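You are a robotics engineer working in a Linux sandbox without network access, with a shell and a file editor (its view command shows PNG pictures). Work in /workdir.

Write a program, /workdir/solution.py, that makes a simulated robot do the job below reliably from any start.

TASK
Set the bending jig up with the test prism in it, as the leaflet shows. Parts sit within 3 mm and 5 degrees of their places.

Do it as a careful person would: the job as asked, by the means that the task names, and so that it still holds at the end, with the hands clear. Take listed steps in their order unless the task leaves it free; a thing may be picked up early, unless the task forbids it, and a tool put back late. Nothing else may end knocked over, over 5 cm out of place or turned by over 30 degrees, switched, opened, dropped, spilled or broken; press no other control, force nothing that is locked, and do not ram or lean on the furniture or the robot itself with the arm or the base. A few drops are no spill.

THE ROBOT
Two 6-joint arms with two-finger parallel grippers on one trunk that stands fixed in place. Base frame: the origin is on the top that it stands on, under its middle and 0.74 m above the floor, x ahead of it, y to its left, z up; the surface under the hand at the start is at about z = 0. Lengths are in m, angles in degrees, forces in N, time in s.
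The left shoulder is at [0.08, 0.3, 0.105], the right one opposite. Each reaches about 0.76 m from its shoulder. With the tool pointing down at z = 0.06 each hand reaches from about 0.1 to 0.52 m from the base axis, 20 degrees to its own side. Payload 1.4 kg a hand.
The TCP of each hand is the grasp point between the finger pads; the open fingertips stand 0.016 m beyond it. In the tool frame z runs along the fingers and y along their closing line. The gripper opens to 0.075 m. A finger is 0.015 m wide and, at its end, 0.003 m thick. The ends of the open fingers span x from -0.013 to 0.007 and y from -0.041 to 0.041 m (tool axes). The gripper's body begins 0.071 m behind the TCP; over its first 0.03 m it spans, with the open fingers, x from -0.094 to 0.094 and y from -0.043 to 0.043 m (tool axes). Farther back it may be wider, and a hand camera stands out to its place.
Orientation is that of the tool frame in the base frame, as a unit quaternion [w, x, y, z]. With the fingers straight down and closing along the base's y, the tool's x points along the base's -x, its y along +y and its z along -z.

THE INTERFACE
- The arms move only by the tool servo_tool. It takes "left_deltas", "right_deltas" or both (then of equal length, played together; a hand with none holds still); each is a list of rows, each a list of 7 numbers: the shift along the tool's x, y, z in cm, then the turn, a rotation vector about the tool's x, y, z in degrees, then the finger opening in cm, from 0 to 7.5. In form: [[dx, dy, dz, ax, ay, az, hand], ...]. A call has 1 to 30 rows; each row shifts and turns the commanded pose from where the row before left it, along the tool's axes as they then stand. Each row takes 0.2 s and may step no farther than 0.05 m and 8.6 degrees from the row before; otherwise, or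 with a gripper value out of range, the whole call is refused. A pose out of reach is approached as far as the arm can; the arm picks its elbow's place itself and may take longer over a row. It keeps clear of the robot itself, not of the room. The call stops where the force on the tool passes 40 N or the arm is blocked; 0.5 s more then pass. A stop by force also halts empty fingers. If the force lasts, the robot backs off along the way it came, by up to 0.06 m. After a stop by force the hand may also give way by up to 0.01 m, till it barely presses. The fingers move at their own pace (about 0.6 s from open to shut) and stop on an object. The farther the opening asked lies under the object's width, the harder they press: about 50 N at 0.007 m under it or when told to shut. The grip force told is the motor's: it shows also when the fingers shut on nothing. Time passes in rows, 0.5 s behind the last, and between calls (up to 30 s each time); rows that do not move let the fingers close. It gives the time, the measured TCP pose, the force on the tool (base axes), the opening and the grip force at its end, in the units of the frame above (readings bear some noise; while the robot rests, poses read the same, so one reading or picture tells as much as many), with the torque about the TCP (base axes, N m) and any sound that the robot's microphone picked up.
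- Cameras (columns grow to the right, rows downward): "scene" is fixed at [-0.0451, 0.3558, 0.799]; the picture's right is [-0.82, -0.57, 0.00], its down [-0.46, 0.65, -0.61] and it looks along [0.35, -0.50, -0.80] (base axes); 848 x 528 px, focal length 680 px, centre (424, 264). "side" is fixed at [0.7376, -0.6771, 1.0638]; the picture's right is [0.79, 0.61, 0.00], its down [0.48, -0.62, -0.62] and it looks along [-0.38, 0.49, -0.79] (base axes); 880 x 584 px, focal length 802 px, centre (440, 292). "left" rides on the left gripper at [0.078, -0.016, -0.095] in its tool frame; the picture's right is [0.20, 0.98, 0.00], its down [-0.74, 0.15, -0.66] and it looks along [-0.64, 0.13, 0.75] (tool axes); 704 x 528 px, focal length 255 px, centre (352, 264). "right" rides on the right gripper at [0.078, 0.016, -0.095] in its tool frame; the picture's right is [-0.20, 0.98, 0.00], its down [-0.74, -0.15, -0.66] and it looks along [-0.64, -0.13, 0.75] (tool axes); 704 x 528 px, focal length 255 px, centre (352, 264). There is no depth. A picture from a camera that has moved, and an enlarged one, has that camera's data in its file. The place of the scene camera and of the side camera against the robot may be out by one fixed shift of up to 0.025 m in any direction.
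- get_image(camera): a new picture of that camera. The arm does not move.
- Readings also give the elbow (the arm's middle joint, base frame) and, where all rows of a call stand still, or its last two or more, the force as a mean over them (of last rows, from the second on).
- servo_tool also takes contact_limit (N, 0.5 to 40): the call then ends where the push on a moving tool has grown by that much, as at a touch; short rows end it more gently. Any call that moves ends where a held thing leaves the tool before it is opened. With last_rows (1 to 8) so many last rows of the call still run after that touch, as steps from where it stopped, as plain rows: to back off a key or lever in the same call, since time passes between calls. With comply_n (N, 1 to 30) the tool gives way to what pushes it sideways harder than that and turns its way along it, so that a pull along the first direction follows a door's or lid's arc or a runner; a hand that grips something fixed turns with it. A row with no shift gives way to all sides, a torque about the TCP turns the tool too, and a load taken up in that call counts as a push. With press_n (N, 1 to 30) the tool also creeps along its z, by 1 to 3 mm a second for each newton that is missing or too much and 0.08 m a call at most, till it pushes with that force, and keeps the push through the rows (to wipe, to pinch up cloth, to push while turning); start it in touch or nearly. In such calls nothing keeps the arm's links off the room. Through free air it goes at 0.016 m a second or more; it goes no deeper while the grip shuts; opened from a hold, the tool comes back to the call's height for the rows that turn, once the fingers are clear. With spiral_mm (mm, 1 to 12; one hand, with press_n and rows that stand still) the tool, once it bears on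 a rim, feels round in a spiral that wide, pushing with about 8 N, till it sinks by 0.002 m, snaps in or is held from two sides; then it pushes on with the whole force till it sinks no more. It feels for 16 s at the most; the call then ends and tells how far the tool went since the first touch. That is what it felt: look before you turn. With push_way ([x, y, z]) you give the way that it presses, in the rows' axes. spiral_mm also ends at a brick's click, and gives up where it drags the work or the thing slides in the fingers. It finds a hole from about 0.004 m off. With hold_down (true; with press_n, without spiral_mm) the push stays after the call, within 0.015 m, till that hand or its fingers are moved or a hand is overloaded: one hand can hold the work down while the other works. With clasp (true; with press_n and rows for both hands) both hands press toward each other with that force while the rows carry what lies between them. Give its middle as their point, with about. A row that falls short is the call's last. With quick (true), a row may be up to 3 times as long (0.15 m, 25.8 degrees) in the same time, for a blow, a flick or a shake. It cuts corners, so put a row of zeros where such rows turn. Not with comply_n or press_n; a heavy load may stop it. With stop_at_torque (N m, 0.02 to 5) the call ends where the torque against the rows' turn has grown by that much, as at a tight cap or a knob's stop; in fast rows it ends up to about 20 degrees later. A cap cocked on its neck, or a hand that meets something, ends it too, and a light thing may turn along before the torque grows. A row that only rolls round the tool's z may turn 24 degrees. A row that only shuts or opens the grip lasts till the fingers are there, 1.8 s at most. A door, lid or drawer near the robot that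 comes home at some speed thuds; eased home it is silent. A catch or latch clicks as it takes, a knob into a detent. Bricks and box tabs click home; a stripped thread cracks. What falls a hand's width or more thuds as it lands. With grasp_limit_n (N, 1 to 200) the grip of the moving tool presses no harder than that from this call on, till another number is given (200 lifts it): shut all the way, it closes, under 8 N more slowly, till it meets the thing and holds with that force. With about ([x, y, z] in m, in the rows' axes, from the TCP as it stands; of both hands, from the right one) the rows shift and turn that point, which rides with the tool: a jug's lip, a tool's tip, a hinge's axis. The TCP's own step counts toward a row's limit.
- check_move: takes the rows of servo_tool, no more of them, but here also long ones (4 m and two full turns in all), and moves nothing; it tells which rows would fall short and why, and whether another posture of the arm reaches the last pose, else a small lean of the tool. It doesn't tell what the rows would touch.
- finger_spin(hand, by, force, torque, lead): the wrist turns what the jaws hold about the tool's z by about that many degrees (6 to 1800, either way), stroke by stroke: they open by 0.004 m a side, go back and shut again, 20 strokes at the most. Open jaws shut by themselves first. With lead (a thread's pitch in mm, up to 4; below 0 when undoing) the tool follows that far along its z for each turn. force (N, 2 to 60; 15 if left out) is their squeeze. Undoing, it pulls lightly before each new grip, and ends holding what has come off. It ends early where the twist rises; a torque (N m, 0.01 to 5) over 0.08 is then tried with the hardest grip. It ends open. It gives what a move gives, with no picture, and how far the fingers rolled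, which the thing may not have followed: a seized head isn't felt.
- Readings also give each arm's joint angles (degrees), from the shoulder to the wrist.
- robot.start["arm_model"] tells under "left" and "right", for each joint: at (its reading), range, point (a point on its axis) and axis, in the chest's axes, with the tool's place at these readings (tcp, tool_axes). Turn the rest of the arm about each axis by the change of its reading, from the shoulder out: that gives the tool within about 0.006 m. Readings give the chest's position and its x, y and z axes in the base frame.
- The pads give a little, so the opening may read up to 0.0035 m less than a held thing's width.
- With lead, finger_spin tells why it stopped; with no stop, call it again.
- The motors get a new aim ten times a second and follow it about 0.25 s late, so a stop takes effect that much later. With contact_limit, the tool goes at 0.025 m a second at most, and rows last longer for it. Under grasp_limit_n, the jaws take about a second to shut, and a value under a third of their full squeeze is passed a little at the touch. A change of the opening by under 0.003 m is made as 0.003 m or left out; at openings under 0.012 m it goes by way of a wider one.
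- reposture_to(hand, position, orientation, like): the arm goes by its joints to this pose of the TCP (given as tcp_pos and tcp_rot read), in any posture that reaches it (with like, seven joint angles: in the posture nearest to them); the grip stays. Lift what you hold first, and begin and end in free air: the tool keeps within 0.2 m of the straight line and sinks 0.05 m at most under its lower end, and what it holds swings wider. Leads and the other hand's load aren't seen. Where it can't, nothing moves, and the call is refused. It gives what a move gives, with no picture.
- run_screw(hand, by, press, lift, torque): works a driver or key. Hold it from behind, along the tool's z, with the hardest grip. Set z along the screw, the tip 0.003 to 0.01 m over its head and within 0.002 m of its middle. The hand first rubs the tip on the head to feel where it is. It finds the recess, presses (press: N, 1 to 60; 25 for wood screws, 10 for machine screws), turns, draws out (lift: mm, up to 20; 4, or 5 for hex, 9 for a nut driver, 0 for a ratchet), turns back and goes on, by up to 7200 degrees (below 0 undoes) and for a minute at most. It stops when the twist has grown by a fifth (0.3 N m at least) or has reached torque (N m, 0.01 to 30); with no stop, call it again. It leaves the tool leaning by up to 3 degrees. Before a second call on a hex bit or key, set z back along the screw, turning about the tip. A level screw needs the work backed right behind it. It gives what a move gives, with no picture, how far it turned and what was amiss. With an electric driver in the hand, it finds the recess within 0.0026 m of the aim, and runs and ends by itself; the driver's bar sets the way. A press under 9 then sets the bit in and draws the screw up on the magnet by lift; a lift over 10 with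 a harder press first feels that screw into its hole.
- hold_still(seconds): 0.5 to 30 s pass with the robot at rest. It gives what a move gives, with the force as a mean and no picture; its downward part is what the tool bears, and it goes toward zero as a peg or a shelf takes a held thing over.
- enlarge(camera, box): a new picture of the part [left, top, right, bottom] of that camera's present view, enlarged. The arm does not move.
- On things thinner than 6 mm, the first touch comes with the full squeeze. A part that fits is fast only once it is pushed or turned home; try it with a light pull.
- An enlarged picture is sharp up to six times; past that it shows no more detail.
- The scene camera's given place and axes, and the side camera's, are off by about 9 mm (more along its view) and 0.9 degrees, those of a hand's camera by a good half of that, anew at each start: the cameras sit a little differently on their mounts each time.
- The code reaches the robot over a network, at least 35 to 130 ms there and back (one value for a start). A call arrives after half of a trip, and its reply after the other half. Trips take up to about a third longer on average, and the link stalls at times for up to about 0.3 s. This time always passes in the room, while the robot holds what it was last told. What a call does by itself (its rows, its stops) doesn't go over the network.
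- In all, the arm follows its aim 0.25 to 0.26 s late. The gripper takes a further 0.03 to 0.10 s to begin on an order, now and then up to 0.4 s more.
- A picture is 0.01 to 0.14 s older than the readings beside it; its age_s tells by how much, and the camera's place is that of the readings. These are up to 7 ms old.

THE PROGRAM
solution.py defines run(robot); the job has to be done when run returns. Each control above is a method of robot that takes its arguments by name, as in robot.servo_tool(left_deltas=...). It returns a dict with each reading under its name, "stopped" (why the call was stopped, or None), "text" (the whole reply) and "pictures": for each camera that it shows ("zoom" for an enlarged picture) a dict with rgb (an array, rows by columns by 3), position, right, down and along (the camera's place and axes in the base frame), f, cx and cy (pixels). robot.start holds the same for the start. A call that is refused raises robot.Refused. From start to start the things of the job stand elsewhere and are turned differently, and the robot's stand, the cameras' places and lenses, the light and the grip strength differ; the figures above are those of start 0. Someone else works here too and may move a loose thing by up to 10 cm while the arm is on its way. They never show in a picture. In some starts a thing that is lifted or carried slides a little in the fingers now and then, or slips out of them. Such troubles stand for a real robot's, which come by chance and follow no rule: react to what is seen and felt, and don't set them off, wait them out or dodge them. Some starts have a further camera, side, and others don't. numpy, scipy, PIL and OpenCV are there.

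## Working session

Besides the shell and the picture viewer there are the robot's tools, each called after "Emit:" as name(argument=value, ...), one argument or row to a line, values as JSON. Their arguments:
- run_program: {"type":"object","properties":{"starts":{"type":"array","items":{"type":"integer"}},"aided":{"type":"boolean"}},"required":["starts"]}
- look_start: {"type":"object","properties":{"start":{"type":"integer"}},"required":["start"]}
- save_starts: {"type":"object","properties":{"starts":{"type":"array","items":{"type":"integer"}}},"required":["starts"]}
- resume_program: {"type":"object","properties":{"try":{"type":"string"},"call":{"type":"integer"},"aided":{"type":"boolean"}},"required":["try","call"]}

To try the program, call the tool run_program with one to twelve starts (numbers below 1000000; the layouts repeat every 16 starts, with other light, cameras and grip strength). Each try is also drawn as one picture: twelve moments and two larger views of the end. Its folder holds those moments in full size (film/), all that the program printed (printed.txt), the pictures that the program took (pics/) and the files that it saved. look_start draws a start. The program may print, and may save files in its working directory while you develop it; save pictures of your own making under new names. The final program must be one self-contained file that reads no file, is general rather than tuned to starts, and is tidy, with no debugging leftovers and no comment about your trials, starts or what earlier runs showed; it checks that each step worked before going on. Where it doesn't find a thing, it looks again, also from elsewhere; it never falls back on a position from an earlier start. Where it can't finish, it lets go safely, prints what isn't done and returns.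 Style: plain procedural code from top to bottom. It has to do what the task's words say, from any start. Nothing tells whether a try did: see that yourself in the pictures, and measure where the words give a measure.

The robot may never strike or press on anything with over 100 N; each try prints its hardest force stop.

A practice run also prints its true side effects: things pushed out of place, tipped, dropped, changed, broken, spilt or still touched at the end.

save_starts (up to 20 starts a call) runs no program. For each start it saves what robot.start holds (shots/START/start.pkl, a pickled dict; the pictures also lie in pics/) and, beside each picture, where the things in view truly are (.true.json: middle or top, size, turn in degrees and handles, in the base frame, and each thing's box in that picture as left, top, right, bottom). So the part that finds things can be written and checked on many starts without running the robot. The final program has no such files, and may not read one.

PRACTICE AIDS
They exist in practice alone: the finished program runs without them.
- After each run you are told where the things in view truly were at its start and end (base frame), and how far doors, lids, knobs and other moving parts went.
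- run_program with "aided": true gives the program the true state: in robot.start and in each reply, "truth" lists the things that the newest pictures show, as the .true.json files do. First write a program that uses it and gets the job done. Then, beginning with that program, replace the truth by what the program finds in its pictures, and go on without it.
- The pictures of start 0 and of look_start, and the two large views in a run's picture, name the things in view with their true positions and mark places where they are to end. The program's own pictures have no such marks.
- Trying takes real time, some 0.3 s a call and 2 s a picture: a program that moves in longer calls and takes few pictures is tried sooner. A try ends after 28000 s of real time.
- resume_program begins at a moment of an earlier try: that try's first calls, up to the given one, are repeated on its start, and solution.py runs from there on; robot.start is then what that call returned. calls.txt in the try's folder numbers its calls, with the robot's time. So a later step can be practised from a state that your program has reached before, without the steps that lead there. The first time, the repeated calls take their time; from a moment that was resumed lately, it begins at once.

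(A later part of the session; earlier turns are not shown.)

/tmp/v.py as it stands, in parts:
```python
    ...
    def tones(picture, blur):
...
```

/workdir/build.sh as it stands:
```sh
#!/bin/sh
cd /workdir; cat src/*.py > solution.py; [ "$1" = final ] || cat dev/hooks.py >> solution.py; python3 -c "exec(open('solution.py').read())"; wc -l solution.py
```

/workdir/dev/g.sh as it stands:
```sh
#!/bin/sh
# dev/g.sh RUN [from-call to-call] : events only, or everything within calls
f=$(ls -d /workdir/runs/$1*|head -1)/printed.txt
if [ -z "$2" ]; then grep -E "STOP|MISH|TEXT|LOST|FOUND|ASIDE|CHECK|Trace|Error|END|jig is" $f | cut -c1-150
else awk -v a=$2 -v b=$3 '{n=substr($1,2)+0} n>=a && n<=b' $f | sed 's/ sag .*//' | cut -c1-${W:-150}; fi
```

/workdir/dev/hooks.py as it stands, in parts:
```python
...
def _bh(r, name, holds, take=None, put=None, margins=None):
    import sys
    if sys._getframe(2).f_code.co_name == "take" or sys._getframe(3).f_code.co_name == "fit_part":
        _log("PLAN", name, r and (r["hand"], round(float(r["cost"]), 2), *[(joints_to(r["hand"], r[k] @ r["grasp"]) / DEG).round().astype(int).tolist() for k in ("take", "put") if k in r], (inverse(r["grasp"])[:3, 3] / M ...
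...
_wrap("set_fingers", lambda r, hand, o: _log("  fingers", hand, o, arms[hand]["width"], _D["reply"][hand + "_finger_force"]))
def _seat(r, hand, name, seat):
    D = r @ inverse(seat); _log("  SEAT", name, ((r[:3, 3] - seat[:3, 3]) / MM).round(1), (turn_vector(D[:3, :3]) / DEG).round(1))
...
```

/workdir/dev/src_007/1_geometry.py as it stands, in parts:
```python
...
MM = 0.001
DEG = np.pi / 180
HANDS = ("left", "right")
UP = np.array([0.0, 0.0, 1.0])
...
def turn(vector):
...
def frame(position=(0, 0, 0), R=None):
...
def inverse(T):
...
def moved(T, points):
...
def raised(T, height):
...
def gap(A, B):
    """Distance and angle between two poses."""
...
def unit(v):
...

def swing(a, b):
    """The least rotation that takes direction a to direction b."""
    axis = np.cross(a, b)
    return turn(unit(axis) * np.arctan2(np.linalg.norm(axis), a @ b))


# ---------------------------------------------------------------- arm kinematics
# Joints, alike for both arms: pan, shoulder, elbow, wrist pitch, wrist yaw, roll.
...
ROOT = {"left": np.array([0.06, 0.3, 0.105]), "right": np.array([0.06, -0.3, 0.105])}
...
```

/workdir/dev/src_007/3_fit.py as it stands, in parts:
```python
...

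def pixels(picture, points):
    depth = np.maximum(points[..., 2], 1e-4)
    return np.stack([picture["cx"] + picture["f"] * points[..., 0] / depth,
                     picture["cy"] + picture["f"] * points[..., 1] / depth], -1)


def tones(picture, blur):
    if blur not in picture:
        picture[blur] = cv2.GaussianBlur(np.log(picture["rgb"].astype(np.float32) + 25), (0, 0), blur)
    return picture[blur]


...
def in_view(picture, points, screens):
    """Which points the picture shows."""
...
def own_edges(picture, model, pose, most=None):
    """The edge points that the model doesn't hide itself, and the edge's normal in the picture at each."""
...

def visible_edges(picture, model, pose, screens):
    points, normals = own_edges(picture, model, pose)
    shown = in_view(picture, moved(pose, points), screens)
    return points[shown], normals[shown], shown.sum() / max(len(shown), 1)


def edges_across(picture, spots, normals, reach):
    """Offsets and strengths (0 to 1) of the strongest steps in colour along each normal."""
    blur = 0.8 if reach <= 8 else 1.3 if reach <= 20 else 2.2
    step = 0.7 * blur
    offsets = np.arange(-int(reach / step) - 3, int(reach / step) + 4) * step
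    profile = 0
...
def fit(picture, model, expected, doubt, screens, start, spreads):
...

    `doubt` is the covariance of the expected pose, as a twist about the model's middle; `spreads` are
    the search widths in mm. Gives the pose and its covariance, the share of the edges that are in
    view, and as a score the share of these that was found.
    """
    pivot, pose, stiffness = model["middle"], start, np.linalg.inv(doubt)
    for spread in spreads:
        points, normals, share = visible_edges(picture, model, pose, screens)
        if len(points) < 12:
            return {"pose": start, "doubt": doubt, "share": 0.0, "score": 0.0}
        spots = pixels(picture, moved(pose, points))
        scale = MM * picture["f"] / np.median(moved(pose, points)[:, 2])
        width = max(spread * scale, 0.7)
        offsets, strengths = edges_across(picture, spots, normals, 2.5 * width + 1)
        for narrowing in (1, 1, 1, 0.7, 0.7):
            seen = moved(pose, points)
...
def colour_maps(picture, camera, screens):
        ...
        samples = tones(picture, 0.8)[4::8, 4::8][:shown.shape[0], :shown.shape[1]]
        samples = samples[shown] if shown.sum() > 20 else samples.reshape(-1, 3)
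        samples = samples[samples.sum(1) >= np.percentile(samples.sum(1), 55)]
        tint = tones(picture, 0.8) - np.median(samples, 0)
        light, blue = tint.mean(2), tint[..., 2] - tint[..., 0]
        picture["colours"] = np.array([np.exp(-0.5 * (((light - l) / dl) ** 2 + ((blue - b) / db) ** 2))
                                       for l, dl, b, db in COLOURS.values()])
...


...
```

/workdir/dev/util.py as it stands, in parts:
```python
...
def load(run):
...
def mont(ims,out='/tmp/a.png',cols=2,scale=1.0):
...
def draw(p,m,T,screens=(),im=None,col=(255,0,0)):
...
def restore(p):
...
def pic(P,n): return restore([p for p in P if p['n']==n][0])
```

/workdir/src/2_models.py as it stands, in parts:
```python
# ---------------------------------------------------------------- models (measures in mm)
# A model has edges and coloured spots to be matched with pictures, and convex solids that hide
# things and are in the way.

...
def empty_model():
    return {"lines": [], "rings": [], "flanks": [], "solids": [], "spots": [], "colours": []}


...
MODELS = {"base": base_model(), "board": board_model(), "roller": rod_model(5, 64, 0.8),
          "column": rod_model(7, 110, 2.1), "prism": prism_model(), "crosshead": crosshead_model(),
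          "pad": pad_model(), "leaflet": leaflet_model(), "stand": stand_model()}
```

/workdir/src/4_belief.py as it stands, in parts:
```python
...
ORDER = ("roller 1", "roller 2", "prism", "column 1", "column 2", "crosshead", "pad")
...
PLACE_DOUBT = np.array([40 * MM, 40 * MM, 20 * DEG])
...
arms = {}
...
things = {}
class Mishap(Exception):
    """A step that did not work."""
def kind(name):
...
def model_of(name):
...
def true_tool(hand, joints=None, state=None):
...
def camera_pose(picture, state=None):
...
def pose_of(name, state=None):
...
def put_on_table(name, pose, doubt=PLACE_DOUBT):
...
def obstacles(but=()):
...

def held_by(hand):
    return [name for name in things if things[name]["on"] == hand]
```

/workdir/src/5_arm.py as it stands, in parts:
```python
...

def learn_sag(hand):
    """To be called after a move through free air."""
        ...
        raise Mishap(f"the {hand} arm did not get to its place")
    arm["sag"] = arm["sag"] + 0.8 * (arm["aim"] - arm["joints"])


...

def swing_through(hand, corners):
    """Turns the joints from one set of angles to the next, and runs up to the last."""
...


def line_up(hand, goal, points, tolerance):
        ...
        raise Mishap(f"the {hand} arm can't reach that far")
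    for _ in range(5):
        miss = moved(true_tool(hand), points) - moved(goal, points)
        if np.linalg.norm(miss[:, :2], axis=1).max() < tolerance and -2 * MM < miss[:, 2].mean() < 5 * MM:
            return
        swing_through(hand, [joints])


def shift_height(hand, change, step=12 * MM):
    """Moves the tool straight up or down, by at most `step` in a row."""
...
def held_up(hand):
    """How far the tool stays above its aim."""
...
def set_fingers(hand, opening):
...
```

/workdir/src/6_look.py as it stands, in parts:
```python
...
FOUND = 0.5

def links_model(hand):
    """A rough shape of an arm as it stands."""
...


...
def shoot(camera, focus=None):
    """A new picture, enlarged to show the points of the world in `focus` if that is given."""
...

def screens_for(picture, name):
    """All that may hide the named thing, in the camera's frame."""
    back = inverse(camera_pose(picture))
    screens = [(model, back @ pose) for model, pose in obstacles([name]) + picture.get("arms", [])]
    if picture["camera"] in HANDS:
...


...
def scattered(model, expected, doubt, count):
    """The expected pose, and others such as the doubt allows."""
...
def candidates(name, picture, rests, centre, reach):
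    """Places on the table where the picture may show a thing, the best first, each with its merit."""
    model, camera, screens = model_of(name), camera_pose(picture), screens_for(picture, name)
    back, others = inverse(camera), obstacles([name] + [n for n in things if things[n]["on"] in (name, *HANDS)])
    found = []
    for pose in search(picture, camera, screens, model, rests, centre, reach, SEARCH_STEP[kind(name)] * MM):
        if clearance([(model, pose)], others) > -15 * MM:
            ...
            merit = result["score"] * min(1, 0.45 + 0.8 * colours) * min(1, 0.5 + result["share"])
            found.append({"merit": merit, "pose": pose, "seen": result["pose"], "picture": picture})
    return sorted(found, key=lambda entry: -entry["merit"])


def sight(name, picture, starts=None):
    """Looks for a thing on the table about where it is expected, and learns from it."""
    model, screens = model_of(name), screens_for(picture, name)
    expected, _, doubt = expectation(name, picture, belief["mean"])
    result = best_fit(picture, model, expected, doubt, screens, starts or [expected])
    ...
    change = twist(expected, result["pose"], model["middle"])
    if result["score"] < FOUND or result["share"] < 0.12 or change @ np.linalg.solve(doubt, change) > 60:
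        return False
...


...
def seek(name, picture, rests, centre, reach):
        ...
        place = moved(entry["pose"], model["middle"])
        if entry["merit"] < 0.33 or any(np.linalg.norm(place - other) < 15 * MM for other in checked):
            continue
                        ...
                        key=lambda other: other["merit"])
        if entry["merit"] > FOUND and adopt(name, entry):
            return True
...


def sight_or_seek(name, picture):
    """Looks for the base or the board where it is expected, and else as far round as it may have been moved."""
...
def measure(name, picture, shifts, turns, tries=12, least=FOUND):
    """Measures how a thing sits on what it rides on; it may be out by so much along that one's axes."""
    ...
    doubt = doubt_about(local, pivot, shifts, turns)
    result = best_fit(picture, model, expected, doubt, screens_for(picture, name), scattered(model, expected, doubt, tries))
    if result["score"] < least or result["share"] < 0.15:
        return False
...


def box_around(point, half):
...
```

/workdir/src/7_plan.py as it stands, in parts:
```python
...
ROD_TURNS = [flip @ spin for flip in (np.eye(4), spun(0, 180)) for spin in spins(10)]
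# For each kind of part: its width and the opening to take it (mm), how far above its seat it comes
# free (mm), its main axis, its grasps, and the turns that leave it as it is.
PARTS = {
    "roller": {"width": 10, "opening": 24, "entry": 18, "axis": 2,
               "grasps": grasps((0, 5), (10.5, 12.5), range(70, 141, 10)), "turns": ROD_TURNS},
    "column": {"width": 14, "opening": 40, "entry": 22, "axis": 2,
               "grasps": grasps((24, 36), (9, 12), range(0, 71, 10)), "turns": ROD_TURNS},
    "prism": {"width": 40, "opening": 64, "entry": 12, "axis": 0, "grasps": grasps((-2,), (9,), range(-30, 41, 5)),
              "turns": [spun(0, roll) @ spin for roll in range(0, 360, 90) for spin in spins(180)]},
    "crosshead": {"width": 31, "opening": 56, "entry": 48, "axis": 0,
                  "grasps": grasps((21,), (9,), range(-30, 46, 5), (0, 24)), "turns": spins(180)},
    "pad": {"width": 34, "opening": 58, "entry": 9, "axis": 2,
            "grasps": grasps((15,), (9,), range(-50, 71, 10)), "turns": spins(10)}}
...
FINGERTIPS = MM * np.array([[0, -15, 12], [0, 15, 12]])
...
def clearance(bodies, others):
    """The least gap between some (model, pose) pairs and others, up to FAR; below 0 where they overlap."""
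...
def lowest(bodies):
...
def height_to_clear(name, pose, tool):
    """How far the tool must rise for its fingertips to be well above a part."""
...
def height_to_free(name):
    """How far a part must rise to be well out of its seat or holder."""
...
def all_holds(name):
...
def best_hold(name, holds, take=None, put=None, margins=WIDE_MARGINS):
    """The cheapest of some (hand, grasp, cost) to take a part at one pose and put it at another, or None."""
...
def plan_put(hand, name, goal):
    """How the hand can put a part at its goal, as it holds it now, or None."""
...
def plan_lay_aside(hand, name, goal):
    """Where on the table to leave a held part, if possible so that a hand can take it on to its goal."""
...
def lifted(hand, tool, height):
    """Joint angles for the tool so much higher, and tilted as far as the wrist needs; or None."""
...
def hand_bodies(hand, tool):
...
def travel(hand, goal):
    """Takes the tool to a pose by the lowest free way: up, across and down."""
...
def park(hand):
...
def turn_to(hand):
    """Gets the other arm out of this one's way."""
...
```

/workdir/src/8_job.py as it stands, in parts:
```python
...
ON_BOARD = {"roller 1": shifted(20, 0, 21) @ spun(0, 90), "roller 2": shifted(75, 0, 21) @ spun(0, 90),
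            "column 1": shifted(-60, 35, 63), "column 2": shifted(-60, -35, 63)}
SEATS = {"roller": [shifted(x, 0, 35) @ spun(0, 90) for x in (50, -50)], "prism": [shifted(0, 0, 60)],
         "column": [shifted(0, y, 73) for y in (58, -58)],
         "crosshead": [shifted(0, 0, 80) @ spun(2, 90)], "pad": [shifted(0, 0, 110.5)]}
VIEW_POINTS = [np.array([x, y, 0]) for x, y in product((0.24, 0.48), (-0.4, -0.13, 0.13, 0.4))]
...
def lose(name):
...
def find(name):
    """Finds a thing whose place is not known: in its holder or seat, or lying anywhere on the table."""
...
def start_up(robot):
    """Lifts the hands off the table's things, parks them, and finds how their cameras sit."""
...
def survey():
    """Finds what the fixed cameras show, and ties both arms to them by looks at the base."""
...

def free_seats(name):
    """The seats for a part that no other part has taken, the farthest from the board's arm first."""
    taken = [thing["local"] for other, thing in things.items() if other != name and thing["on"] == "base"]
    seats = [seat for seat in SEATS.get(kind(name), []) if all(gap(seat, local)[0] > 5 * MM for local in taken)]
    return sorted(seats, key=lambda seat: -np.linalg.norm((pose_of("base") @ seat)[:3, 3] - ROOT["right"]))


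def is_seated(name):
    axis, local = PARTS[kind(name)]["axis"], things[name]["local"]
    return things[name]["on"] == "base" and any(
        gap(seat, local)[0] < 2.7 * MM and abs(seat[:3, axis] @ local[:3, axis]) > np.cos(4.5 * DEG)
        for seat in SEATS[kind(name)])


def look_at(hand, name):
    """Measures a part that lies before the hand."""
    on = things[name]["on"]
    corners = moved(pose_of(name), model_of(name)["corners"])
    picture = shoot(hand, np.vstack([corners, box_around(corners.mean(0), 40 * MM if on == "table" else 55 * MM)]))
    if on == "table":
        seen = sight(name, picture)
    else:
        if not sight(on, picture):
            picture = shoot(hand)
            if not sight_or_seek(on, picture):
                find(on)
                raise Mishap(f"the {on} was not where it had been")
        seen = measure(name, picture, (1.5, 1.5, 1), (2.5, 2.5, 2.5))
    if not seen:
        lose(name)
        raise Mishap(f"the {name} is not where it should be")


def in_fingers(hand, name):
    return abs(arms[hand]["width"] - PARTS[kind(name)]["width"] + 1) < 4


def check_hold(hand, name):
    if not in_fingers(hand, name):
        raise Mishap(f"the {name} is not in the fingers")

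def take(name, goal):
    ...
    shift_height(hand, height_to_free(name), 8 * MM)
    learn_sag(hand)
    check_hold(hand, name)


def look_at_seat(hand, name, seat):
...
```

View /workdir/start0/pics/000_scene.png

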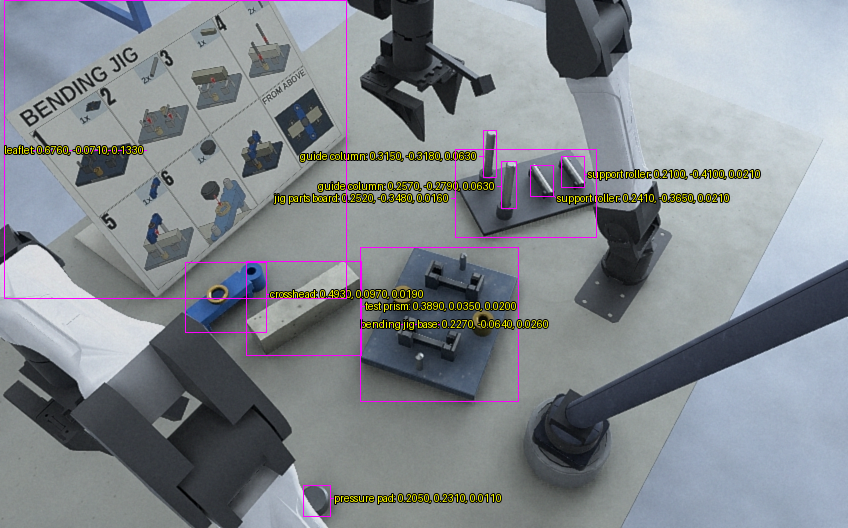

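```bash
cd /workdir && cp -r src dev/src_010 && python3 - <<'EOF'
import re
def sub(f,a,b,n=1):
    s=open(f).read(); assert s.count(a)>=1,(f,a); 
    assert n!=1 or s.count(a)==1,(f,a,s.count(a))
    open(f,'w').write(s.replace(a,b))
G,M,F,B,A,L,P,J=[f'src/{x}.py' for x in('1_geometry','2_models','3_fit','4_belief','5_arm','6_look','7_plan','8_job')]
sub(G,'''def swing(a, b):
    """The least rotation that takes direction a to direction b."""
    axis = np.cross(a, b)
    return turn(unit(axis) * np.arctan2(np.linalg.norm(axis), a @ b))


''','')
sub(F,'''def pixels(picture, points):''','''HUE_GAIN = 2.5
table_tones = {}


def pixels(picture, points):''')
sub(F,'''    if blur not in picture:
        picture[blur] = cv2.GaussianBlur(np.log(picture["rgb"].astype(np.float32) + 25), (0, 0), blur)
    return picture[blur]
''','''    """The blurred picture on a log scale, with its hues stressed against its lightness."""
    if blur not in picture:
        image = cv2.GaussianBlur(np.log(picture["rgb"].astype(np.float32) + 25), (0, 0), blur)
        picture[blur] = HUE_GAIN * image - (HUE_GAIN - 1) * image.mean(2, keepdims=True)
    return picture[blur]
''')
sub(F,'''def visible_edges(picture, model, pose, screens):
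    points, normals = own_edges(picture, model, pose)
    shown = in_view(picture, moved(pose, points), screens)
    return points[shown], normals[shown], shown.sum() / max(len(shown), 1)
''','''def visible_edges(picture, model, pose, screens):
    """The edges of a model and of its riders that the picture shows, and their share of all."""
    bodies = [(body, pose @ local) for body, local in [(model, np.eye(4)), *model["riders"]]]
    pieces = []
    for k, (body, place) in enumerate(bodies):
        points, normals = own_edges(picture, body, place)
        seen = moved(place, points)
        pieces.append((seen, normals, in_view(picture, seen, screens + bodies[:k] + bodies[k + 1:])))
    seen, normals, shown = map(np.concatenate, zip(*pieces))
    return moved(inverse(pose), seen[shown]), normals[shown], shown.sum() / max(len(shown), 1)
''')
sub(M,'''"spots": [], "colours": []}''','''"spots": [], "colours": [], "riders": []}''')
sub(M,'''# A model has edges and coloured spots to be matched with pictures, and convex solids that hide
# things and are in the way.''','''# A model has edges and coloured spots to be matched with pictures, and convex solids that hide
# things and are in the way. Its riders are (model, pose) pairs that move with it.''')
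sub(F,'''        if len(points) < 12:
            return {"pose": start''','''        if len(points) < 40:
            return {"pose": start''')
sub(F,'''        samples = samples[shown] if shown.sum() > 20 else samples.reshape(-1, 3)
        samples = samples[samples.sum(1) >= np.percentile(samples.sum(1), 55)]
        tint = tones(picture, 0.8) - np.median(samples, 0)
        light, blue = tint.mean(2), tint[..., 2] - tint[..., 0]
''','''        if shown.mean() > 0.15 or picture["camera"] not in table_tones:
            samples = samples[shown] if shown.any() else samples.reshape(-1, 3)
            table_tones[picture["camera"]] = np.median(samples[samples.sum(1) >= np.percentile(samples.sum(1), 55)], 0)
        tint = tones(picture, 0.8) - table_tones[picture["camera"]]
        light, blue = tint.mean(2), (tint[..., 2] - tint[..., 0]) / HUE_GAIN
''')
# sight with riders
sub(L,'''def screens_for(picture, name):
    """All that may hide the named thing, in the camera's frame."""
    back = inverse(camera_pose(picture))
    screens = [(model, back @ pose) for model, pose in obstacles([name]) + picture.get("arms", [])]''','''def screens_for(picture, names):
    """All that may hide the named things, in the camera's frame."""
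    back = inverse(camera_pose(picture))
    screens = [(model, back @ pose) for model, pose in obstacles(names) + picture.get("arms", [])]''')
sub(L,'''camera_pose(picture), screens_for(picture, name)
''','''camera_pose(picture), screens_for(picture, [name])
''')
sub(L,'''    model, screens = model_of(name), screens_for(picture, name)
    expected, _, doubt''','''    riders = [other for other in things if things[other]["on"] == name and things[other].get("fitted")]
    model = {**model_of(name), "riders": [(model_of(other), things[other]["local"]) for other in riders]}
    screens = screens_for(picture, [name, *riders])
    expected, _, doubt''')
sub(L,'''    if result["score"] < FOUND or result["share"] < 0.12 or change''','''    if result["score"] < found(name) or result["share"] < 0.06 or change''')
sub(L,'''        if entry["merit"] > FOUND and adopt''','''        if entry["merit"] > found(name) and adopt''')
sub(L,'''entry["merit"] < 0.33 or''','''entry["merit"] < 0.65 * found(name) or''')
sub(L,'''screens_for(picture, name), scattered(model, expected, doubt, tries))
    if result["score"] < least or result["share"] < 0.15:''','''screens_for(picture, [name]), scattered(model, expected, doubt, tries))
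    if result["score"] < least or result["share"] < 0.1:''')
sub(L,'''def links_model(hand):''','''def found(name):
    """The score from which a thing on the table counts as seen; bright steel stands out little there."""
    return 0.4 if kind(name) in ("roller", "column") else FOUND


def links_model(hand):''')
s=open(L).read()
s=s.replace('''    found = []
    for pose in search''','''    entries = []
    for pose in search''').replace('found.append({"merit"','entries.append({"merit"').replace('sorted(found, key','sorted(entries, key').replace('found(name)','least_score(name)')
open(L,'w').write(s)
# arm
sub(A,'''def learn_sag(hand):''','''def learn_sag(hand, gain=0.8):''')
sub(A,'''arm["sag"] + 0.8 * (''','''arm["sag"] + gain * (''')
sub(A,'''def swing_through(hand, corners):''','''def swing_through(hand, corners, gain=0.8):''')
sub(A,'''    learn_sag(hand)


def line_up''','''    learn_sag(hand, gain)


def line_up''')
sub(A,'''    for _ in range(5):
        miss = moved(true_tool(hand), points) - moved(goal, points)
        if np.linalg.norm(miss[:, :2], axis=1).max() < tolerance and -2 * MM < miss[:, 2].mean() < 5 * MM:
            return
        swing_through(hand, [joints])
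''','''    for gain in (0.7, 0.5, 0.5, 0.4, 0.4):
        miss = moved(true_tool(hand), points) - moved(goal, points)
        if np.linalg.norm(miss[:, :2], axis=1).max() < tolerance and -3.5 * MM < miss[:, 2].mean() < 7 * MM:
            return
        swing_through(hand, [joints], gain)
''')
sub(P,'''# For each kind of part: its width and the opening to take it (mm), how far above its seat it comes
# free (mm), its main axis, its grasps, and the turns that leave it as it is.''','''# For each kind of part, in mm: its width, the opening to take it, the slack allowed in taking it, and how
# far above its seat it comes free and is safely guided. Then its main axis, its grasps, and the turns
# that leave it as it is.''')
sub(P,'"opening": 24, "entry": 18,','"opening": 24, "slack": 2, "entry": 18, "guided": 7,')
sub(P,'"opening": 40, "entry": 22,','"opening": 40, "slack": 4, "entry": 22, "guided": 6,')
sub(P,'"opening": 64, "entry": 12, "axis": 0, "grasps"','"opening": 64, "slack": 5, "entry": 12, "guided": 4, "axis": 0,\n              "grasps"')
sub(P,'"opening": 56, "entry": 48,','"opening": 56, "slack": 4, "entry": 48, "guided": 7,')
sub(P,'"opening": 58, "entry": 9,','"opening": 58, "slack": 2.5, "entry": 9, "guided": 3.5,')
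EOF
grep -n "least_score" src/6_look.py | head; W=170 dev/g.sh 009_start3 0 400 | grep -vE "  fit|cand" | sed -n 8,200p | cut -c1-120 | tail -75
```

```text
16:def least_score(name):
134:    if result["score"] < least_score(name) or result["share"] < 0.06 or change @ np.linalg.solve(doubt, change) > 60:
172:        if entry["merit"] < 0.65 * least_score(name) or any(np.linalg.norm(place - other) < 15 * MM for other in checked):
179:        if entry["merit"] > least_score(name) and adopt(name, entry):
[148 307s]   shift r z=97 err [ 0.2 -0.5  0.6] 0.3 F [6. 0. 2.] w=40.1
[149 309s]   shift r z=147 err [ 0.3 -0.5 -0.8] 0.2 F [-2. -1. -2.] w=40.1
[150 311s]   shift r z=97 err [ 0.9 -0.5  0.4] 0.4 F [ 9. -1.  2.] w=40.1
[152 312s]   shift r z=97 err [ 0.1 -0.5  0.4] 0.6 F [3. 0. 2.] w=40.1
[153 313s]   fingers right 0 12.9 50.0
[154 316s]   shift r z=131 err [ 1.1 -0.4 -2.4] 0.4 F [-1. -1. -3.] w=12.9
[154 316s] PLAN column 2 ('right', 0.06, [50, 9, 98, 62, -1, -1], [3.0, 0.0, 33.0])
[155 322s]   swing r z=140 err [-1.6 -1.1 -0.1] 0.4 F [ 1. -1.  0.] w=12.9
[156 322s]   SEAT column 2 [-1.1  4.  33.8] [1.  0.6 0. ]
[157 324s]   swing r z=133 err [-1.   0.8  1.3] 0.2 F [ 1. -1.  2.] w=12.9
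[158 326s]   swing r z=133 err [-1.2  0.7 -0. ] 0.1 F [3. 2. 2.] w=12.9
[159 329s]   swing r z=133 err [ 1.  -1.4  0.4] 0.3 F [ 1. -1.  0.] w=12.9
[160 331s]   swing r z=133 err [-0.2  0.4 -1.9] 0.1 F [2. 0. 1.] w=12.9
[161 331s]   SEAT column 2 [ 0.2 -0.  25.2] [-0.  -0.1 -0.2]
[162 333s]   shift r z=113 err [-0.5  0.8 -0.2] 0.2 F [1. 0. 1.] w=12.9
[163 334s]   shift r z=104 err [-0.3  0.9  2.1] 0.2 F [-0. -0.  2.] w=12.9
[164 334s]   SEAT column 2 [-0.   0.1  0.4] [ 0.1  0.1 -0.3]
[165 336s]   fingers right 26 25.8 0.0
[166 338s]   shift r z=154 err [1.7 3.2 1.3] 0.8 F [-1. -3. -4.] w=25.8
[167 338s] CHECK column 2 [ 0.2 -0.   0.1] 0.2
[167 338s] PLAN crosshead None
[167 338s] PLAN crosshead ('left', 0.08, [8, 36, 78, 59, -3, -24], [3.0, 0.0, 30.0])
[169 347s]   swing r z=232 err [-2.8 -1.2 -0. ] 0.4 F [-1. -1.  1.] w=25.8
[171 355s]   swing l z=77 err [0.4 0.  4.5] 0.6 F [ 1. -1.  3.] w=55.8
[173 357s]   swing l z=67 err [ 0.1  1.7 -0.6] 0.3 F [6. 0. 3.] w=55.8
[174 359s]   swing l z=67 err [-0.7  0.4 -0.8] 0.2 F [ 3. -1.  2.] w=55.8
[175 361s]   shift l z=31 err [0.3 0.6 1.5] 0.3 F [ 0. -1.  2.] w=55.8
[177 362s]   shift l z=29 err [0.2 0.6 0.8] 0.2 F [-1. -1.  1.] w=55.8
[178 364s]   fingers left 0 32.0 50.4
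[179 367s]   shift l z=90 err [ -1.8   0.1 -12.2] 1.7 F [-1. -0. -6.] w=32.0
[179 367s] PLAN crosshead None
[179 367s] ASIDE crosshead [395. 180.   0.]
[180 371s]   swing l z=90 err [-1.   1.   1.8] 0.3 F [ 0. -1.  0.] w=32.0
[181 373s]   shift l z=70 err [0.8 0.2 0.8] 0.3 F [ 1. -0. -0.] w=32.0
[182 375s]   shift l z=50 err [0.2 0.4 1.3] 0.3 F [ 0. -0. -0.] w=32.0
[183 377s]   shift l z=30 err [-0.3  0.5  2.2] 0.3 F [ 0. -1. -0.] w=32.0
[184 378s]   shift l z=22 err [0.4 0.3 7.2] 0.4 F [ 3. -0.  3.] w=32.0
[185 380s]   shift l z=17 err [ 0.2 -0.2 11.3] 0.5 F [ 4. -2.  8.] w=32.0
[186 381s]   fingers left 43 42.8 0.0
[187 383s]   shift l z=57 err [ 3.5 -1.1  3.8] 0.7 F [ 0. -1. -3.] w=42.8
[188 383s] PLAN crosshead ('right', 1.57, [58, 53, 52, 41, 16, 26], [50, 0, 112, 35, 16, 26], [11.0, 0.0, 26.0])
[190 392s]   swing l z=240 err [ 0.2 -2.4  1.3] 0.4 F [ 1. -2.  2.] w=42.8
[193 406s]   swing r z=74 err [-5.4  1.2 -1.7] 0.5 F [-1. -3.  1.] w=55.8
[195 408s]   swing r z=64 err [-2.6  3.3  0.4] 0.1 F [ -7. -14.  -3.] w=55.8
[196 410s]   swing r z=64 err [-0.7  0.4  4.6] 0.6 F [1. 1. 2.] w=55.8
[197 412s]   shift r z=25 err [1.  2.2 9.4] 0.5 F [-0. -3.  2.] w=55.8
[199 414s]   shift r z=61 err [0.4 1.1 2.1] 0.4 F [-4. -9. -3.] w=55.8
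[200 417s]   swing r z=64 err [ 1.  -0.2  3.5] 0.3 F [ 1. -0.  2.] w=55.8
[201 418s]   shift r z=25 err [ 0.5 -1.1 -3.8] 0.6 F [5. 8. 2.] w=55.8
[203 420s]   shift r z=61 err [ 0.6 -1.  -8.5] 0.4 F [-4. -7. -2.] w=55.8
[204 423s]   swing r z=64 err [-0.2 -1.3 -1.4] 0.4 F [2. 2. 2.] w=55.8
[205 425s]   swing r z=64 err [ 0.5 -1.  -1.1] 0.2 F [-4. -9. -2.] w=55.8
[206 427s]   shift r z=29 err [2.1 2.2 6.8] 0.7 F [3. 4. 1.] w=55.8
[208 429s]   shift r z=65 err [ 1.9  1.9 -1.1] 0.5 F [-4. -8. -3.] w=55.8
[208 429s] MISHAP the fingers don't get to the crosshead
Trying again, as the fingers don't get to the crosshead.
[208 429s] PLAN crosshead ('right', 1.57, [59, 53, 52, 41, 16, 26], [50, 0, 112, 35, 16, 26], [11.0, 0.0, 26.0])
[209 433s]   swing r z=74 err [-1.2  1.7 -1. ] 0.2 F [7. 9. 4.] w=55.8
[211 435s]   swing r z=64 err [-0.1 -0.8 -1.2] 0.2 F [-2. -2.  2.] w=55.8
[212 437s]   shift r z=30 err [ 0.2 -0.2 -1.8] 0.4 F [4. 7. 1.] w=55.8
[214 438s]   fingers right 0 31.6 49.9
[215 442s]   shift r z=90 err [ -4.4  -8.  -15.6] 2.9 F [-4. -7. -5.] w=31.6
[215 442s] PLAN crosshead ('right', 0.79, [51, 0, 112, 35, 16, 26], [11.0, 0.0, 26.0])
[216 447s]   swing r z=168 err [1.2 4.5 8.3] 1.1 F [3. 3. 2.] w=31.6
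[217 447s]   SEAT crosshead [ 3.5 -2.2 69.4] [0.7 0.1 0.2]
[218 449s]   swing r z=160 err [ 1.4 -0.   0.4] 0.4 F [-1. -4. -4.] w=31.6
[219 451s]   swing r z=160 err [-0.5 -1.2 -1.2] 0.4 F [ 2.  0. -0.] w=31.6
[220 454s]   swing r z=160 err [0.8 0.4 2. ] 0.4 F [ 1. -0. -1.] w=31.6
[221 456s]   swing r z=160 err [-0.6  0.2 -0.8] 0.1 F [-0. -2. -2.] w=31.6
[222 456s]   SEAT crosshead [ 1.2  0.9 52.1] [0.  0.1 0.1]
[223 458s]   swing r z=160 err [-1.5  0.9  0.4] 0.3 F [ 2. -0. -1.] w=31.6
[224 460s]   swing r z=160 err [-0.2 -0.1 -0.8] 0.2 F [ 1. -1. -1.] w=31.6
[225 460s]   SEAT crosshead [-1.  -0.1 52.3] [0.  0.2 0. ]
[226 463s]   shift r z=140 err [ 0.3  0.2 -0.6] 0.3 F [ 0.  1. -1.] w=31.6
[227 465s]   shift r z=121 err [0.7 0.6 1.7] 0.3 F [-1. -2. -1.] w=31.6
```

```bash
cd /workdir && python3 - <<'EOF'
J='src/8_job.py'
s=open(J).read()
i=s.index('def free_seats(name):')
s=s[:i]+'''def free_seats(name):
    """The seats for a part that no other part has taken, the farthest from the board's arm first."""
    taken = [thing["local"] for other, thing in things.items() if other != name and thing["on"] == "base"]
    seats = [seat for seat in SEATS.get(kind(name), []) if all(gap(seat, local)[0] > 5 * MM for local in taken)]
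    foot = ROOT["left" if pose_of("board")[1, 3] > 0 else "right"]
    return sorted(seats, key=lambda seat: -np.linalg.norm((pose_of("base") @ seat)[:3, 3] - foot))


def is_seated(name):
    axis, local = PARTS[kind(name)]["axis"], things[name]["local"]
    return things[name]["on"] == "base" and any(
        gap(seat, local)[0] < 2.7 * MM and abs(seat[:3, axis] @ local[:3, axis]) > np.cos(4.5 * DEG)
        for seat in SEATS[kind(name)])


def sight_support(hand, on, picture):
    """Makes sure of where the base or the board stands."""
    if not sight(on, picture):
        if not sight_or_seek(on, shoot(hand)):
            find(on)
        raise Mishap(f"the {on} was not seen where it had been")


def look_at(hand, name):
    """Measures a part that lies before the hand."""
    on = things[name]["on"]
    corners = moved(pose_of(name), model_of(name)["corners"])
    picture = shoot(hand, np.vstack([corners, box_around(corners.mean(0), 40 * MM if on == "table" else 55 * MM)]))
    if on == "table":
        seen = sight(name, picture)
    else:
        sight_support(hand, on, picture)
        seen = measure(name, picture, (1.5, 1.5, 1), (2.5, 2.5, 2.5))
    if not seen:
        lose(name)
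        raise Mishap(f"the {name} is not where it should be")


def in_fingers(hand, name):
    return abs(arms[hand]["width"] - PARTS[kind(name)]["width"] + 1) < 4


def check_hold(hand, name):
    if not in_fingers(hand, name):
        raise Mishap(f"the {name} is not in the fingers")


def take(name, goal):
    """Grips a part, if possible so that the hand can bring it to its goal, and lifts it clear."""
    plan = best_hold(name, all_holds(name), pose_of(name), goal) or best_hold(name, all_holds(name), pose_of(name))
    if not plan:
        raise Mishap(f"no hand can take the {name}")
    hand, planned = plan["hand"], plan["take"] @ plan["grasp"]
    grasp, slack = inverse(pose_of(name)) @ planned, PARTS[kind(name)]["slack"] * MM
    rise = height_to_clear(name, pose_of(name), planned)

    def tool_by_sight():
        look_at(hand, name)
        distance, angle = gap(pose_of(name) @ grasp, planned)
        if distance > 20 * MM or angle > 10 * DEG:
            raise Mishap(f"the {name} lies elsewhere than thought")
        return pose_of(name) @ grasp

    turn_to(hand)
    arms[hand]["opening"] = PARTS[kind(name)]["opening"]
    travel(hand, true_tool(hand, lifted(hand, planned, rise + 10 * MM)))
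    tool = tool_by_sight()
    for leeway in (1, 1.15, 1.3):
        line_up(hand, raised(tool, rise), FINGERTIPS, 0.55 * slack)
        shift_height(hand, tool[2, 3] - true_tool(hand)[2, 3] + 0.4 * slack)
        tool = tool_by_sight()
        for _ in range(3):
            if 0.5 * slack < true_tool(hand)[2, 3] - tool[2, 3] and held_up(hand) < 9 * MM:
                shift_height(hand, tool[2, 3] - true_tool(hand)[2, 3])
        if np.abs(moved(inverse(tool) @ true_tool(hand), FINGERTIPS) - FINGERTIPS).max() < leeway * slack:
            break
        shift_height(hand, rise)
    else:
        raise Mishap(f"the fingers don't get to the {name}")
    offset = (inverse(true_tool(hand)) @ tool)[:3, 3] * [1, 0, 1]
    set_fingers(hand, 0)
    things[name] = {"on": hand, "local": frame(offset) @ inverse(plan["grasp"]), "misses": 0}
    check_hold(hand, name)
    shift_height(hand, height_to_free(name), 8 * MM)
    learn_sag(hand)
    check_hold(hand, name)


def look_at_seat(hand, name, on, seat):
    """Measures the base or the board and the held part in one picture; gives the part's pose on it."""
    check_hold(hand, name)
    corners = moved(pose_of(name), model_of(name)["corners"])
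    around = box_around(moved(pose_of(on), seat[:3, 3] * [1, 1, 0] + 40 * MM * UP), 45 * MM)
    picture = shoot(hand, np.vstack([corners, around]))
    sight_support(hand, on, picture)
    if not (measure(name, picture, (3, 0.4, 3), (0.6, 5, 0.6), 20)
            or measure(name, shoot(hand), (8, 0.4, 8), (0.6, 20, 0.6), 80, 0.6)):
        raise Mishap(f"the {name} can't be made out in the fingers")
    return inverse(pose_of(on)) @ pose_of(name)


def lower(hand, name, level, press):
    """Lowers a held part till it is at this height, or till it holds the tool so far above its aim."""
    for _ in range(8):
        left = pose_of(name)[2, 3] - level
        if left < 1.2 * MM or held_up(hand) > press:
            return
        shift_height(hand, -min(left + 1.5 * MM, 20 * MM), 5 * MM)


def let_go(hand, name):
    set_fingers(hand, PARTS[kind(name)]["width"] + 12)
    shift_height(hand, height_to_clear(name, pose_of(name), true_tool(hand)), 10 * MM)
    learn_sag(hand)
    look_at(hand, name)


def set_in(hand, name, on, seat):
    """Brings a held part over a seat, lines it up by sight, lowers it till it sits, and lets go."""
    part, planned = PARTS[kind(name)], things[name]["local"]
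    corners = model_of(name)["corners"]
    corners = corners[moved(seat, corners)[:, 2] < moved(seat, corners)[:, 2].min() + 12 * MM]

    def tool_at(height):
        return raised(pose_of(on) @ seat @ inverse(things[name]["local"]), height)

    travel(hand, tool_at(height_to_free(name)))
    for look in range(6):
        miss = moved(look_at_seat(hand, name, on, seat), corners) - moved(seat, corners)
        distance, angle = gap(inverse(things[name]["local"]), inverse(planned))
        if distance > 6 * MM or angle > 6 * DEG:
            raise Mishap(f"the {name} has slid in the fingers")
        if look and np.linalg.norm(miss[:, :2], axis=1).max() < (1.1 + 0.1 * look) * MM:
            break
        line_up(hand, tool_at((part["entry"] + 5) * MM), moved(things[name]["local"], corners), 0.9 * MM)
    else:
        raise Mishap(f"the {name} can't be lined up with its seat")
    for press, enough in ((7, 2.5), (14, part["guided"])):
        lower(hand, name, (pose_of(on) @ seat)[2, 3], press * MM)
        if look_at_seat(hand, name, on, seat)[2, 3] - seat[2, 3] < enough * MM:
            things[name] = {"on": on, "local": seat}
            let_go(hand, name)
            return
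    raise Mishap(f"the {name} does not go home")


def lay_aside(hand, name, goal):
    """Puts a held part back in its holder, or else on the table."""
    plan = name in ON_BOARD and plan_put(hand, name, pose_of("board") @ ON_BOARD[name])
    if plan:
        set_in(hand, name, "board", inverse(pose_of("board")) @ plan["put"])
        return
    spot = plan_lay_aside(hand, name, goal)
    travel(hand, raised(spot @ inverse(things[name]["local"]), height_to_free(name)))
    check_hold(hand, name)
    lower(hand, name, spot[2, 3] - 6 * MM, 7 * MM)
    put_on_table(name, spot, PLACE_DOUBT / 8)
    let_go(hand, name)


def get_clear(name):
    """After a mishap: notes a part that has left the fingers, and lifts the hands out of the work."""
    for hand in HANDS:
        if name in held_by(hand) and not in_fingers(hand, name):
            lose(name)
        if not held_by(hand) and arms[hand]["opening"] == 0:
            set_fingers(hand, PARTS[kind(name)]["opening"])
        others = obstacles(held_by(hand))
        for height in np.arange(0, 80, 10) * MM:
            bodies = hand_bodies(hand, raised(true_tool(hand, arms[hand]["aim"]), height))
            if clearance(bodies, others) > 10 * MM and lowest(bodies) > 25 * MM:
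                break
        if height:
            shift_height(hand, height, 8 * MM)


# ---------------------------------------------------------------- the job

def advance(name):
    """Takes the step that the part's state calls for."""
    goal = pose_of("base") @ free_seats(name)[0]
    if name not in things:
        find(name)
    elif is_seated(name):
        things[name]["fitted"] = True
    elif things[name]["on"] in HANDS:
        hand = things[name]["on"]
        plan = things[name]["misses"] < 3 and plan_put(hand, name, goal)
        things[name]["misses"] += 1
        if plan:
            set_in(hand, name, "base", inverse(pose_of("base")) @ plan["put"])
        else:
            lay_aside(hand, name, goal)
    else:
        take(name, goal)


def is_fitted(name):
    return name in things and "fitted" in things[name]


def persist(name, step, done, patience):
    """Repeats a step of the work on a part till it is done; tells whether it is."""
    upset = False
    for _ in range(patience):
        if done(name):
            break
        try:
            if upset:
                upset = False
                get_clear(name)
            step(name)
        except Mishap as mishap:
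            print(f"Trying again, as {mishap}.")
            upset = True
    return done(name)


def run(robot):
    try:
        start_up(robot)
        survey()
        for name in ORDER:
            if not persist(name, advance, is_fitted, 20):
                raise Mishap(f"the {name} can't be fitted")
        for hand in HANDS:
            park(hand)
        print("The jig is set up.")
    except Mishap as mishap:
        print("Stopped:", mishap)
'''
open(J,'w').write(s)
h=open('dev/hooks.py').read()
h=h.replace('def _seat(r, hand, name, seat):','def _seat(r, hand, name, on, seat):').replace('"fit_part"','"advance"')
open('dev/hooks.py','w').write(h)
EOF
sed -i 's/shifted(0, 0, 110.5)/shifted(0, 0, 110.8)/' src/8_job.py; ./build.sh
cat > /tmp/t1.py <<'EOF'
exec(open('/workdir/dev/util.py').read())
import time
P,_=load('009_start3')
for p in P:
    if p['camera'] not in HANDS: continue
    ks=[k for k,s,_ in p['marks']]
    if 'base' in ks and p['state']['call']>120:
        restore(p)
        held=[n for n in things if things[n]['on'] in HANDS]
        done=[n for n in ORDER if n in things and things[n]['on']=='base']
        for n in done[:len(done) if held else -1]: things[n]['fitted']=True
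        o=best_fit; R=[]
        def best_fit(*a,**k):
            r=o(*a,**k); R.append(r); return r
        t=time.time(); ok=sight('base',p); best_fit=o
        print(p['n'],held,ok,f"{R[-1]['score']:.2f} {R[-1]['share']:.2f} old",[round(s,2) for k,s,_ in p['marks'] if k=='base'],f'{time.time()-t:.1f}s')
EOF
python3 /tmp/t1.py
```

```text
1663 solution.py
38 ['column 1'] True 0.74 0.20 old [np.float64(0.82)] 0.2s
39 ['column 1'] True 0.76 0.18 old [np.float64(0.88)] 0.2s
40 ['column 1'] True 0.75 0.19 old [np.float64(0.89)] 0.2s
41 [] True 0.77 0.17 old [np.float64(0.84)] 0.2s
45 ['column 2'] True 0.74 0.39 old [np.float64(0.73)] 0.2s
46 ['column 2'] True 0.73 0.39 old [np.float64(0.73)] 0.2s
47 ['column 2'] True 0.74 0.38 old [np.float64(0.74)] 0.2s
48 [] True 0.75 0.40 old [np.float64(0.73)] 0.2s
58 ['crosshead'] True 0.73 0.21 old [np.float64(0.72)] 0.2s
59 ['crosshead'] True 0.72 0.23 old [np.float64(0.76)] 0.2s
60 ['crosshead'] True 0.72 0.22 old [np.float64(0.75)] 0.2s
61 ['crosshead'] True 0.69 0.33 old [np.float64(0.76)] 0.2s
62 [] True 0.58 0.20 old [np.float64(0.83)] 0.5s
63 [] True 0.55 0.20 old [np.float64(0.78)] 0.5s
68 [] True 0.68 0.53 old [np.float64(0.69)] 0.2s
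73 ['pad'] True 0.63 0.42 old [np.float64(0.83)] 0.3s
74 ['pad'] True 0.62 0.43 old [np.float64(0.82)] 0.3s
75 ['pad'] True 0.51 0.42 old [np.float64(0.82)] 0.6s
76 [] True 0.55 0.37 old [np.float64(0.81)] 0.6s
```

```bash
cd /workdir && cat > /tmp/t2.py <<'EOF'
exec(open('/workdir/dev/util.py').read())
P,_=load('009_start3'); ims=[]
for n_ in (60,62,74,75):
    p=pic(P,n_)
    held=[n for n in things if things[n]['on'] in HANDS]
    done=[n for n in ORDER if n in things and things[n]['on']=='base']
    rid=done[:len(done) if held else -1]
    for n in rid: things[n]['fitted']=True
    sight('base',p)
    m={**MODELS['base'],'riders':[(model_of(n),things[n]['local']) for n in rid]}
    ims.append(draw(p,m,inverse(camera_pose(p))@pose_of('base'),screens_for(p,['base']+rid)))
mont(ims)
for n in rid: print(n,things[n]['local'][:3,3]/MM,things[n]['local'][:3,2])
EOF
python3 /tmp/t2.py
```

```text
roller 1 [50.47  0.3  35.05] [ 0. -1. -0.]
roller 2 [-49.62   0.48  35.05] [ 0.   -1.   -0.01]
prism [-1.31 -0.2  60.27] [ 0.01 -0.01  1.  ]
column 1 [ -0.02 -58.83  72.79] [-0.    0.01  1.  ]
column 2 [ 0.15 57.98 73.15] [ 0. -0.  1.]
crosshead [ 0.  0. 80.] [0. 0. 1.]
```

View /tmp/a.png

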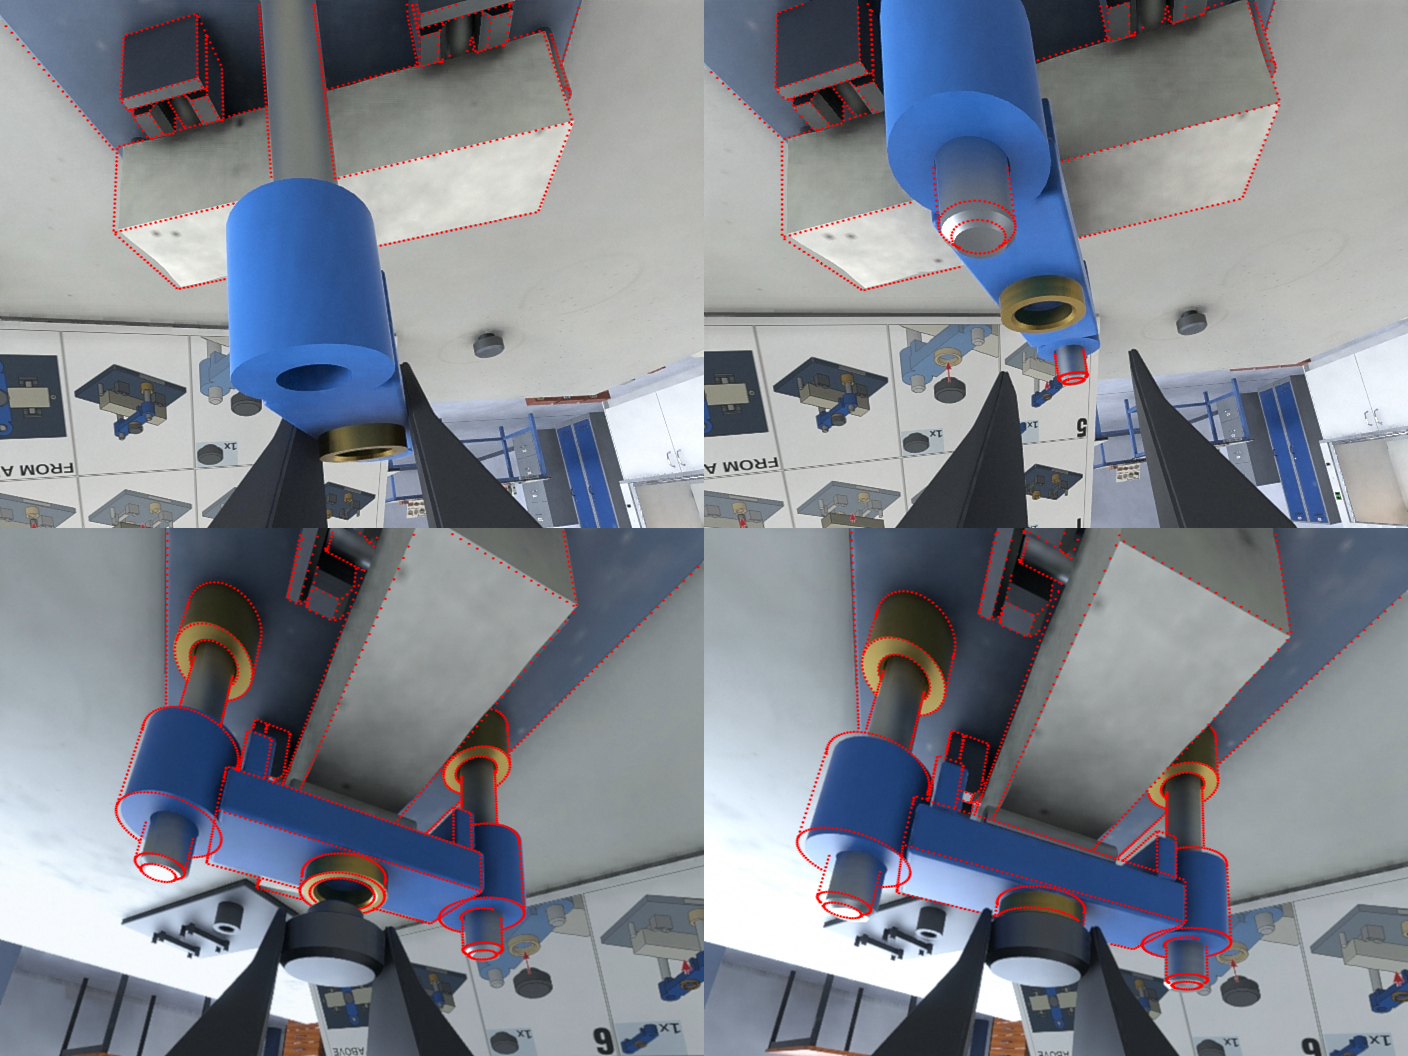

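```bash
cd /workdir && python3 - <<'EOF'
def sub(f,a,b):
    s=open(f).read(); assert s.count(a)==1,(f,a,s.count(a)); open(f,'w').write(s.replace(a,b))
sub('src/6_look.py','''    riders = [other for other in things if things[other]["on"] == name and things[other].get("fitted")]
''','''    riders = ["prism"] if name == "base" and is_fitted("prism") else []
''')
sub('src/8_job.py','''def is_fitted(name):
    return name in things and "fitted" in things[name]


''','')
sub('src/4_belief.py','''def held_by(hand):''','''def is_fitted(name):
    return name in things and "fitted" in things[name]


def held_by(hand):''')
EOF
python3 /tmp/t1.py | tail -11; ./build.sh
```

```text
58 ['crosshead'] True 0.67 0.23 old [np.float64(0.72)] 0.1s
59 ['crosshead'] True 0.69 0.28 old [np.float64(0.76)] 0.1s
60 ['crosshead'] True 0.69 0.28 old [np.float64(0.75)] 0.1s
61 ['crosshead'] True 0.70 0.37 old [np.float64(0.76)] 0.2s
62 [] True 0.66 0.20 old [np.float64(0.83)] 0.1s
63 [] True 0.64 0.20 old [np.float64(0.78)] 0.1s
68 [] True 0.70 0.64 old [np.float64(0.69)] 0.1s
73 ['pad'] True 0.75 0.27 old [np.float64(0.83)] 0.1s
74 ['pad'] True 0.77 0.30 old [np.float64(0.82)] 0.1s
75 ['pad'] True 0.76 0.32 old [np.float64(0.82)] 0.1s
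76 [] True 0.76 0.27 old [np.float64(0.81)] 0.1s
1663 solution.py
```

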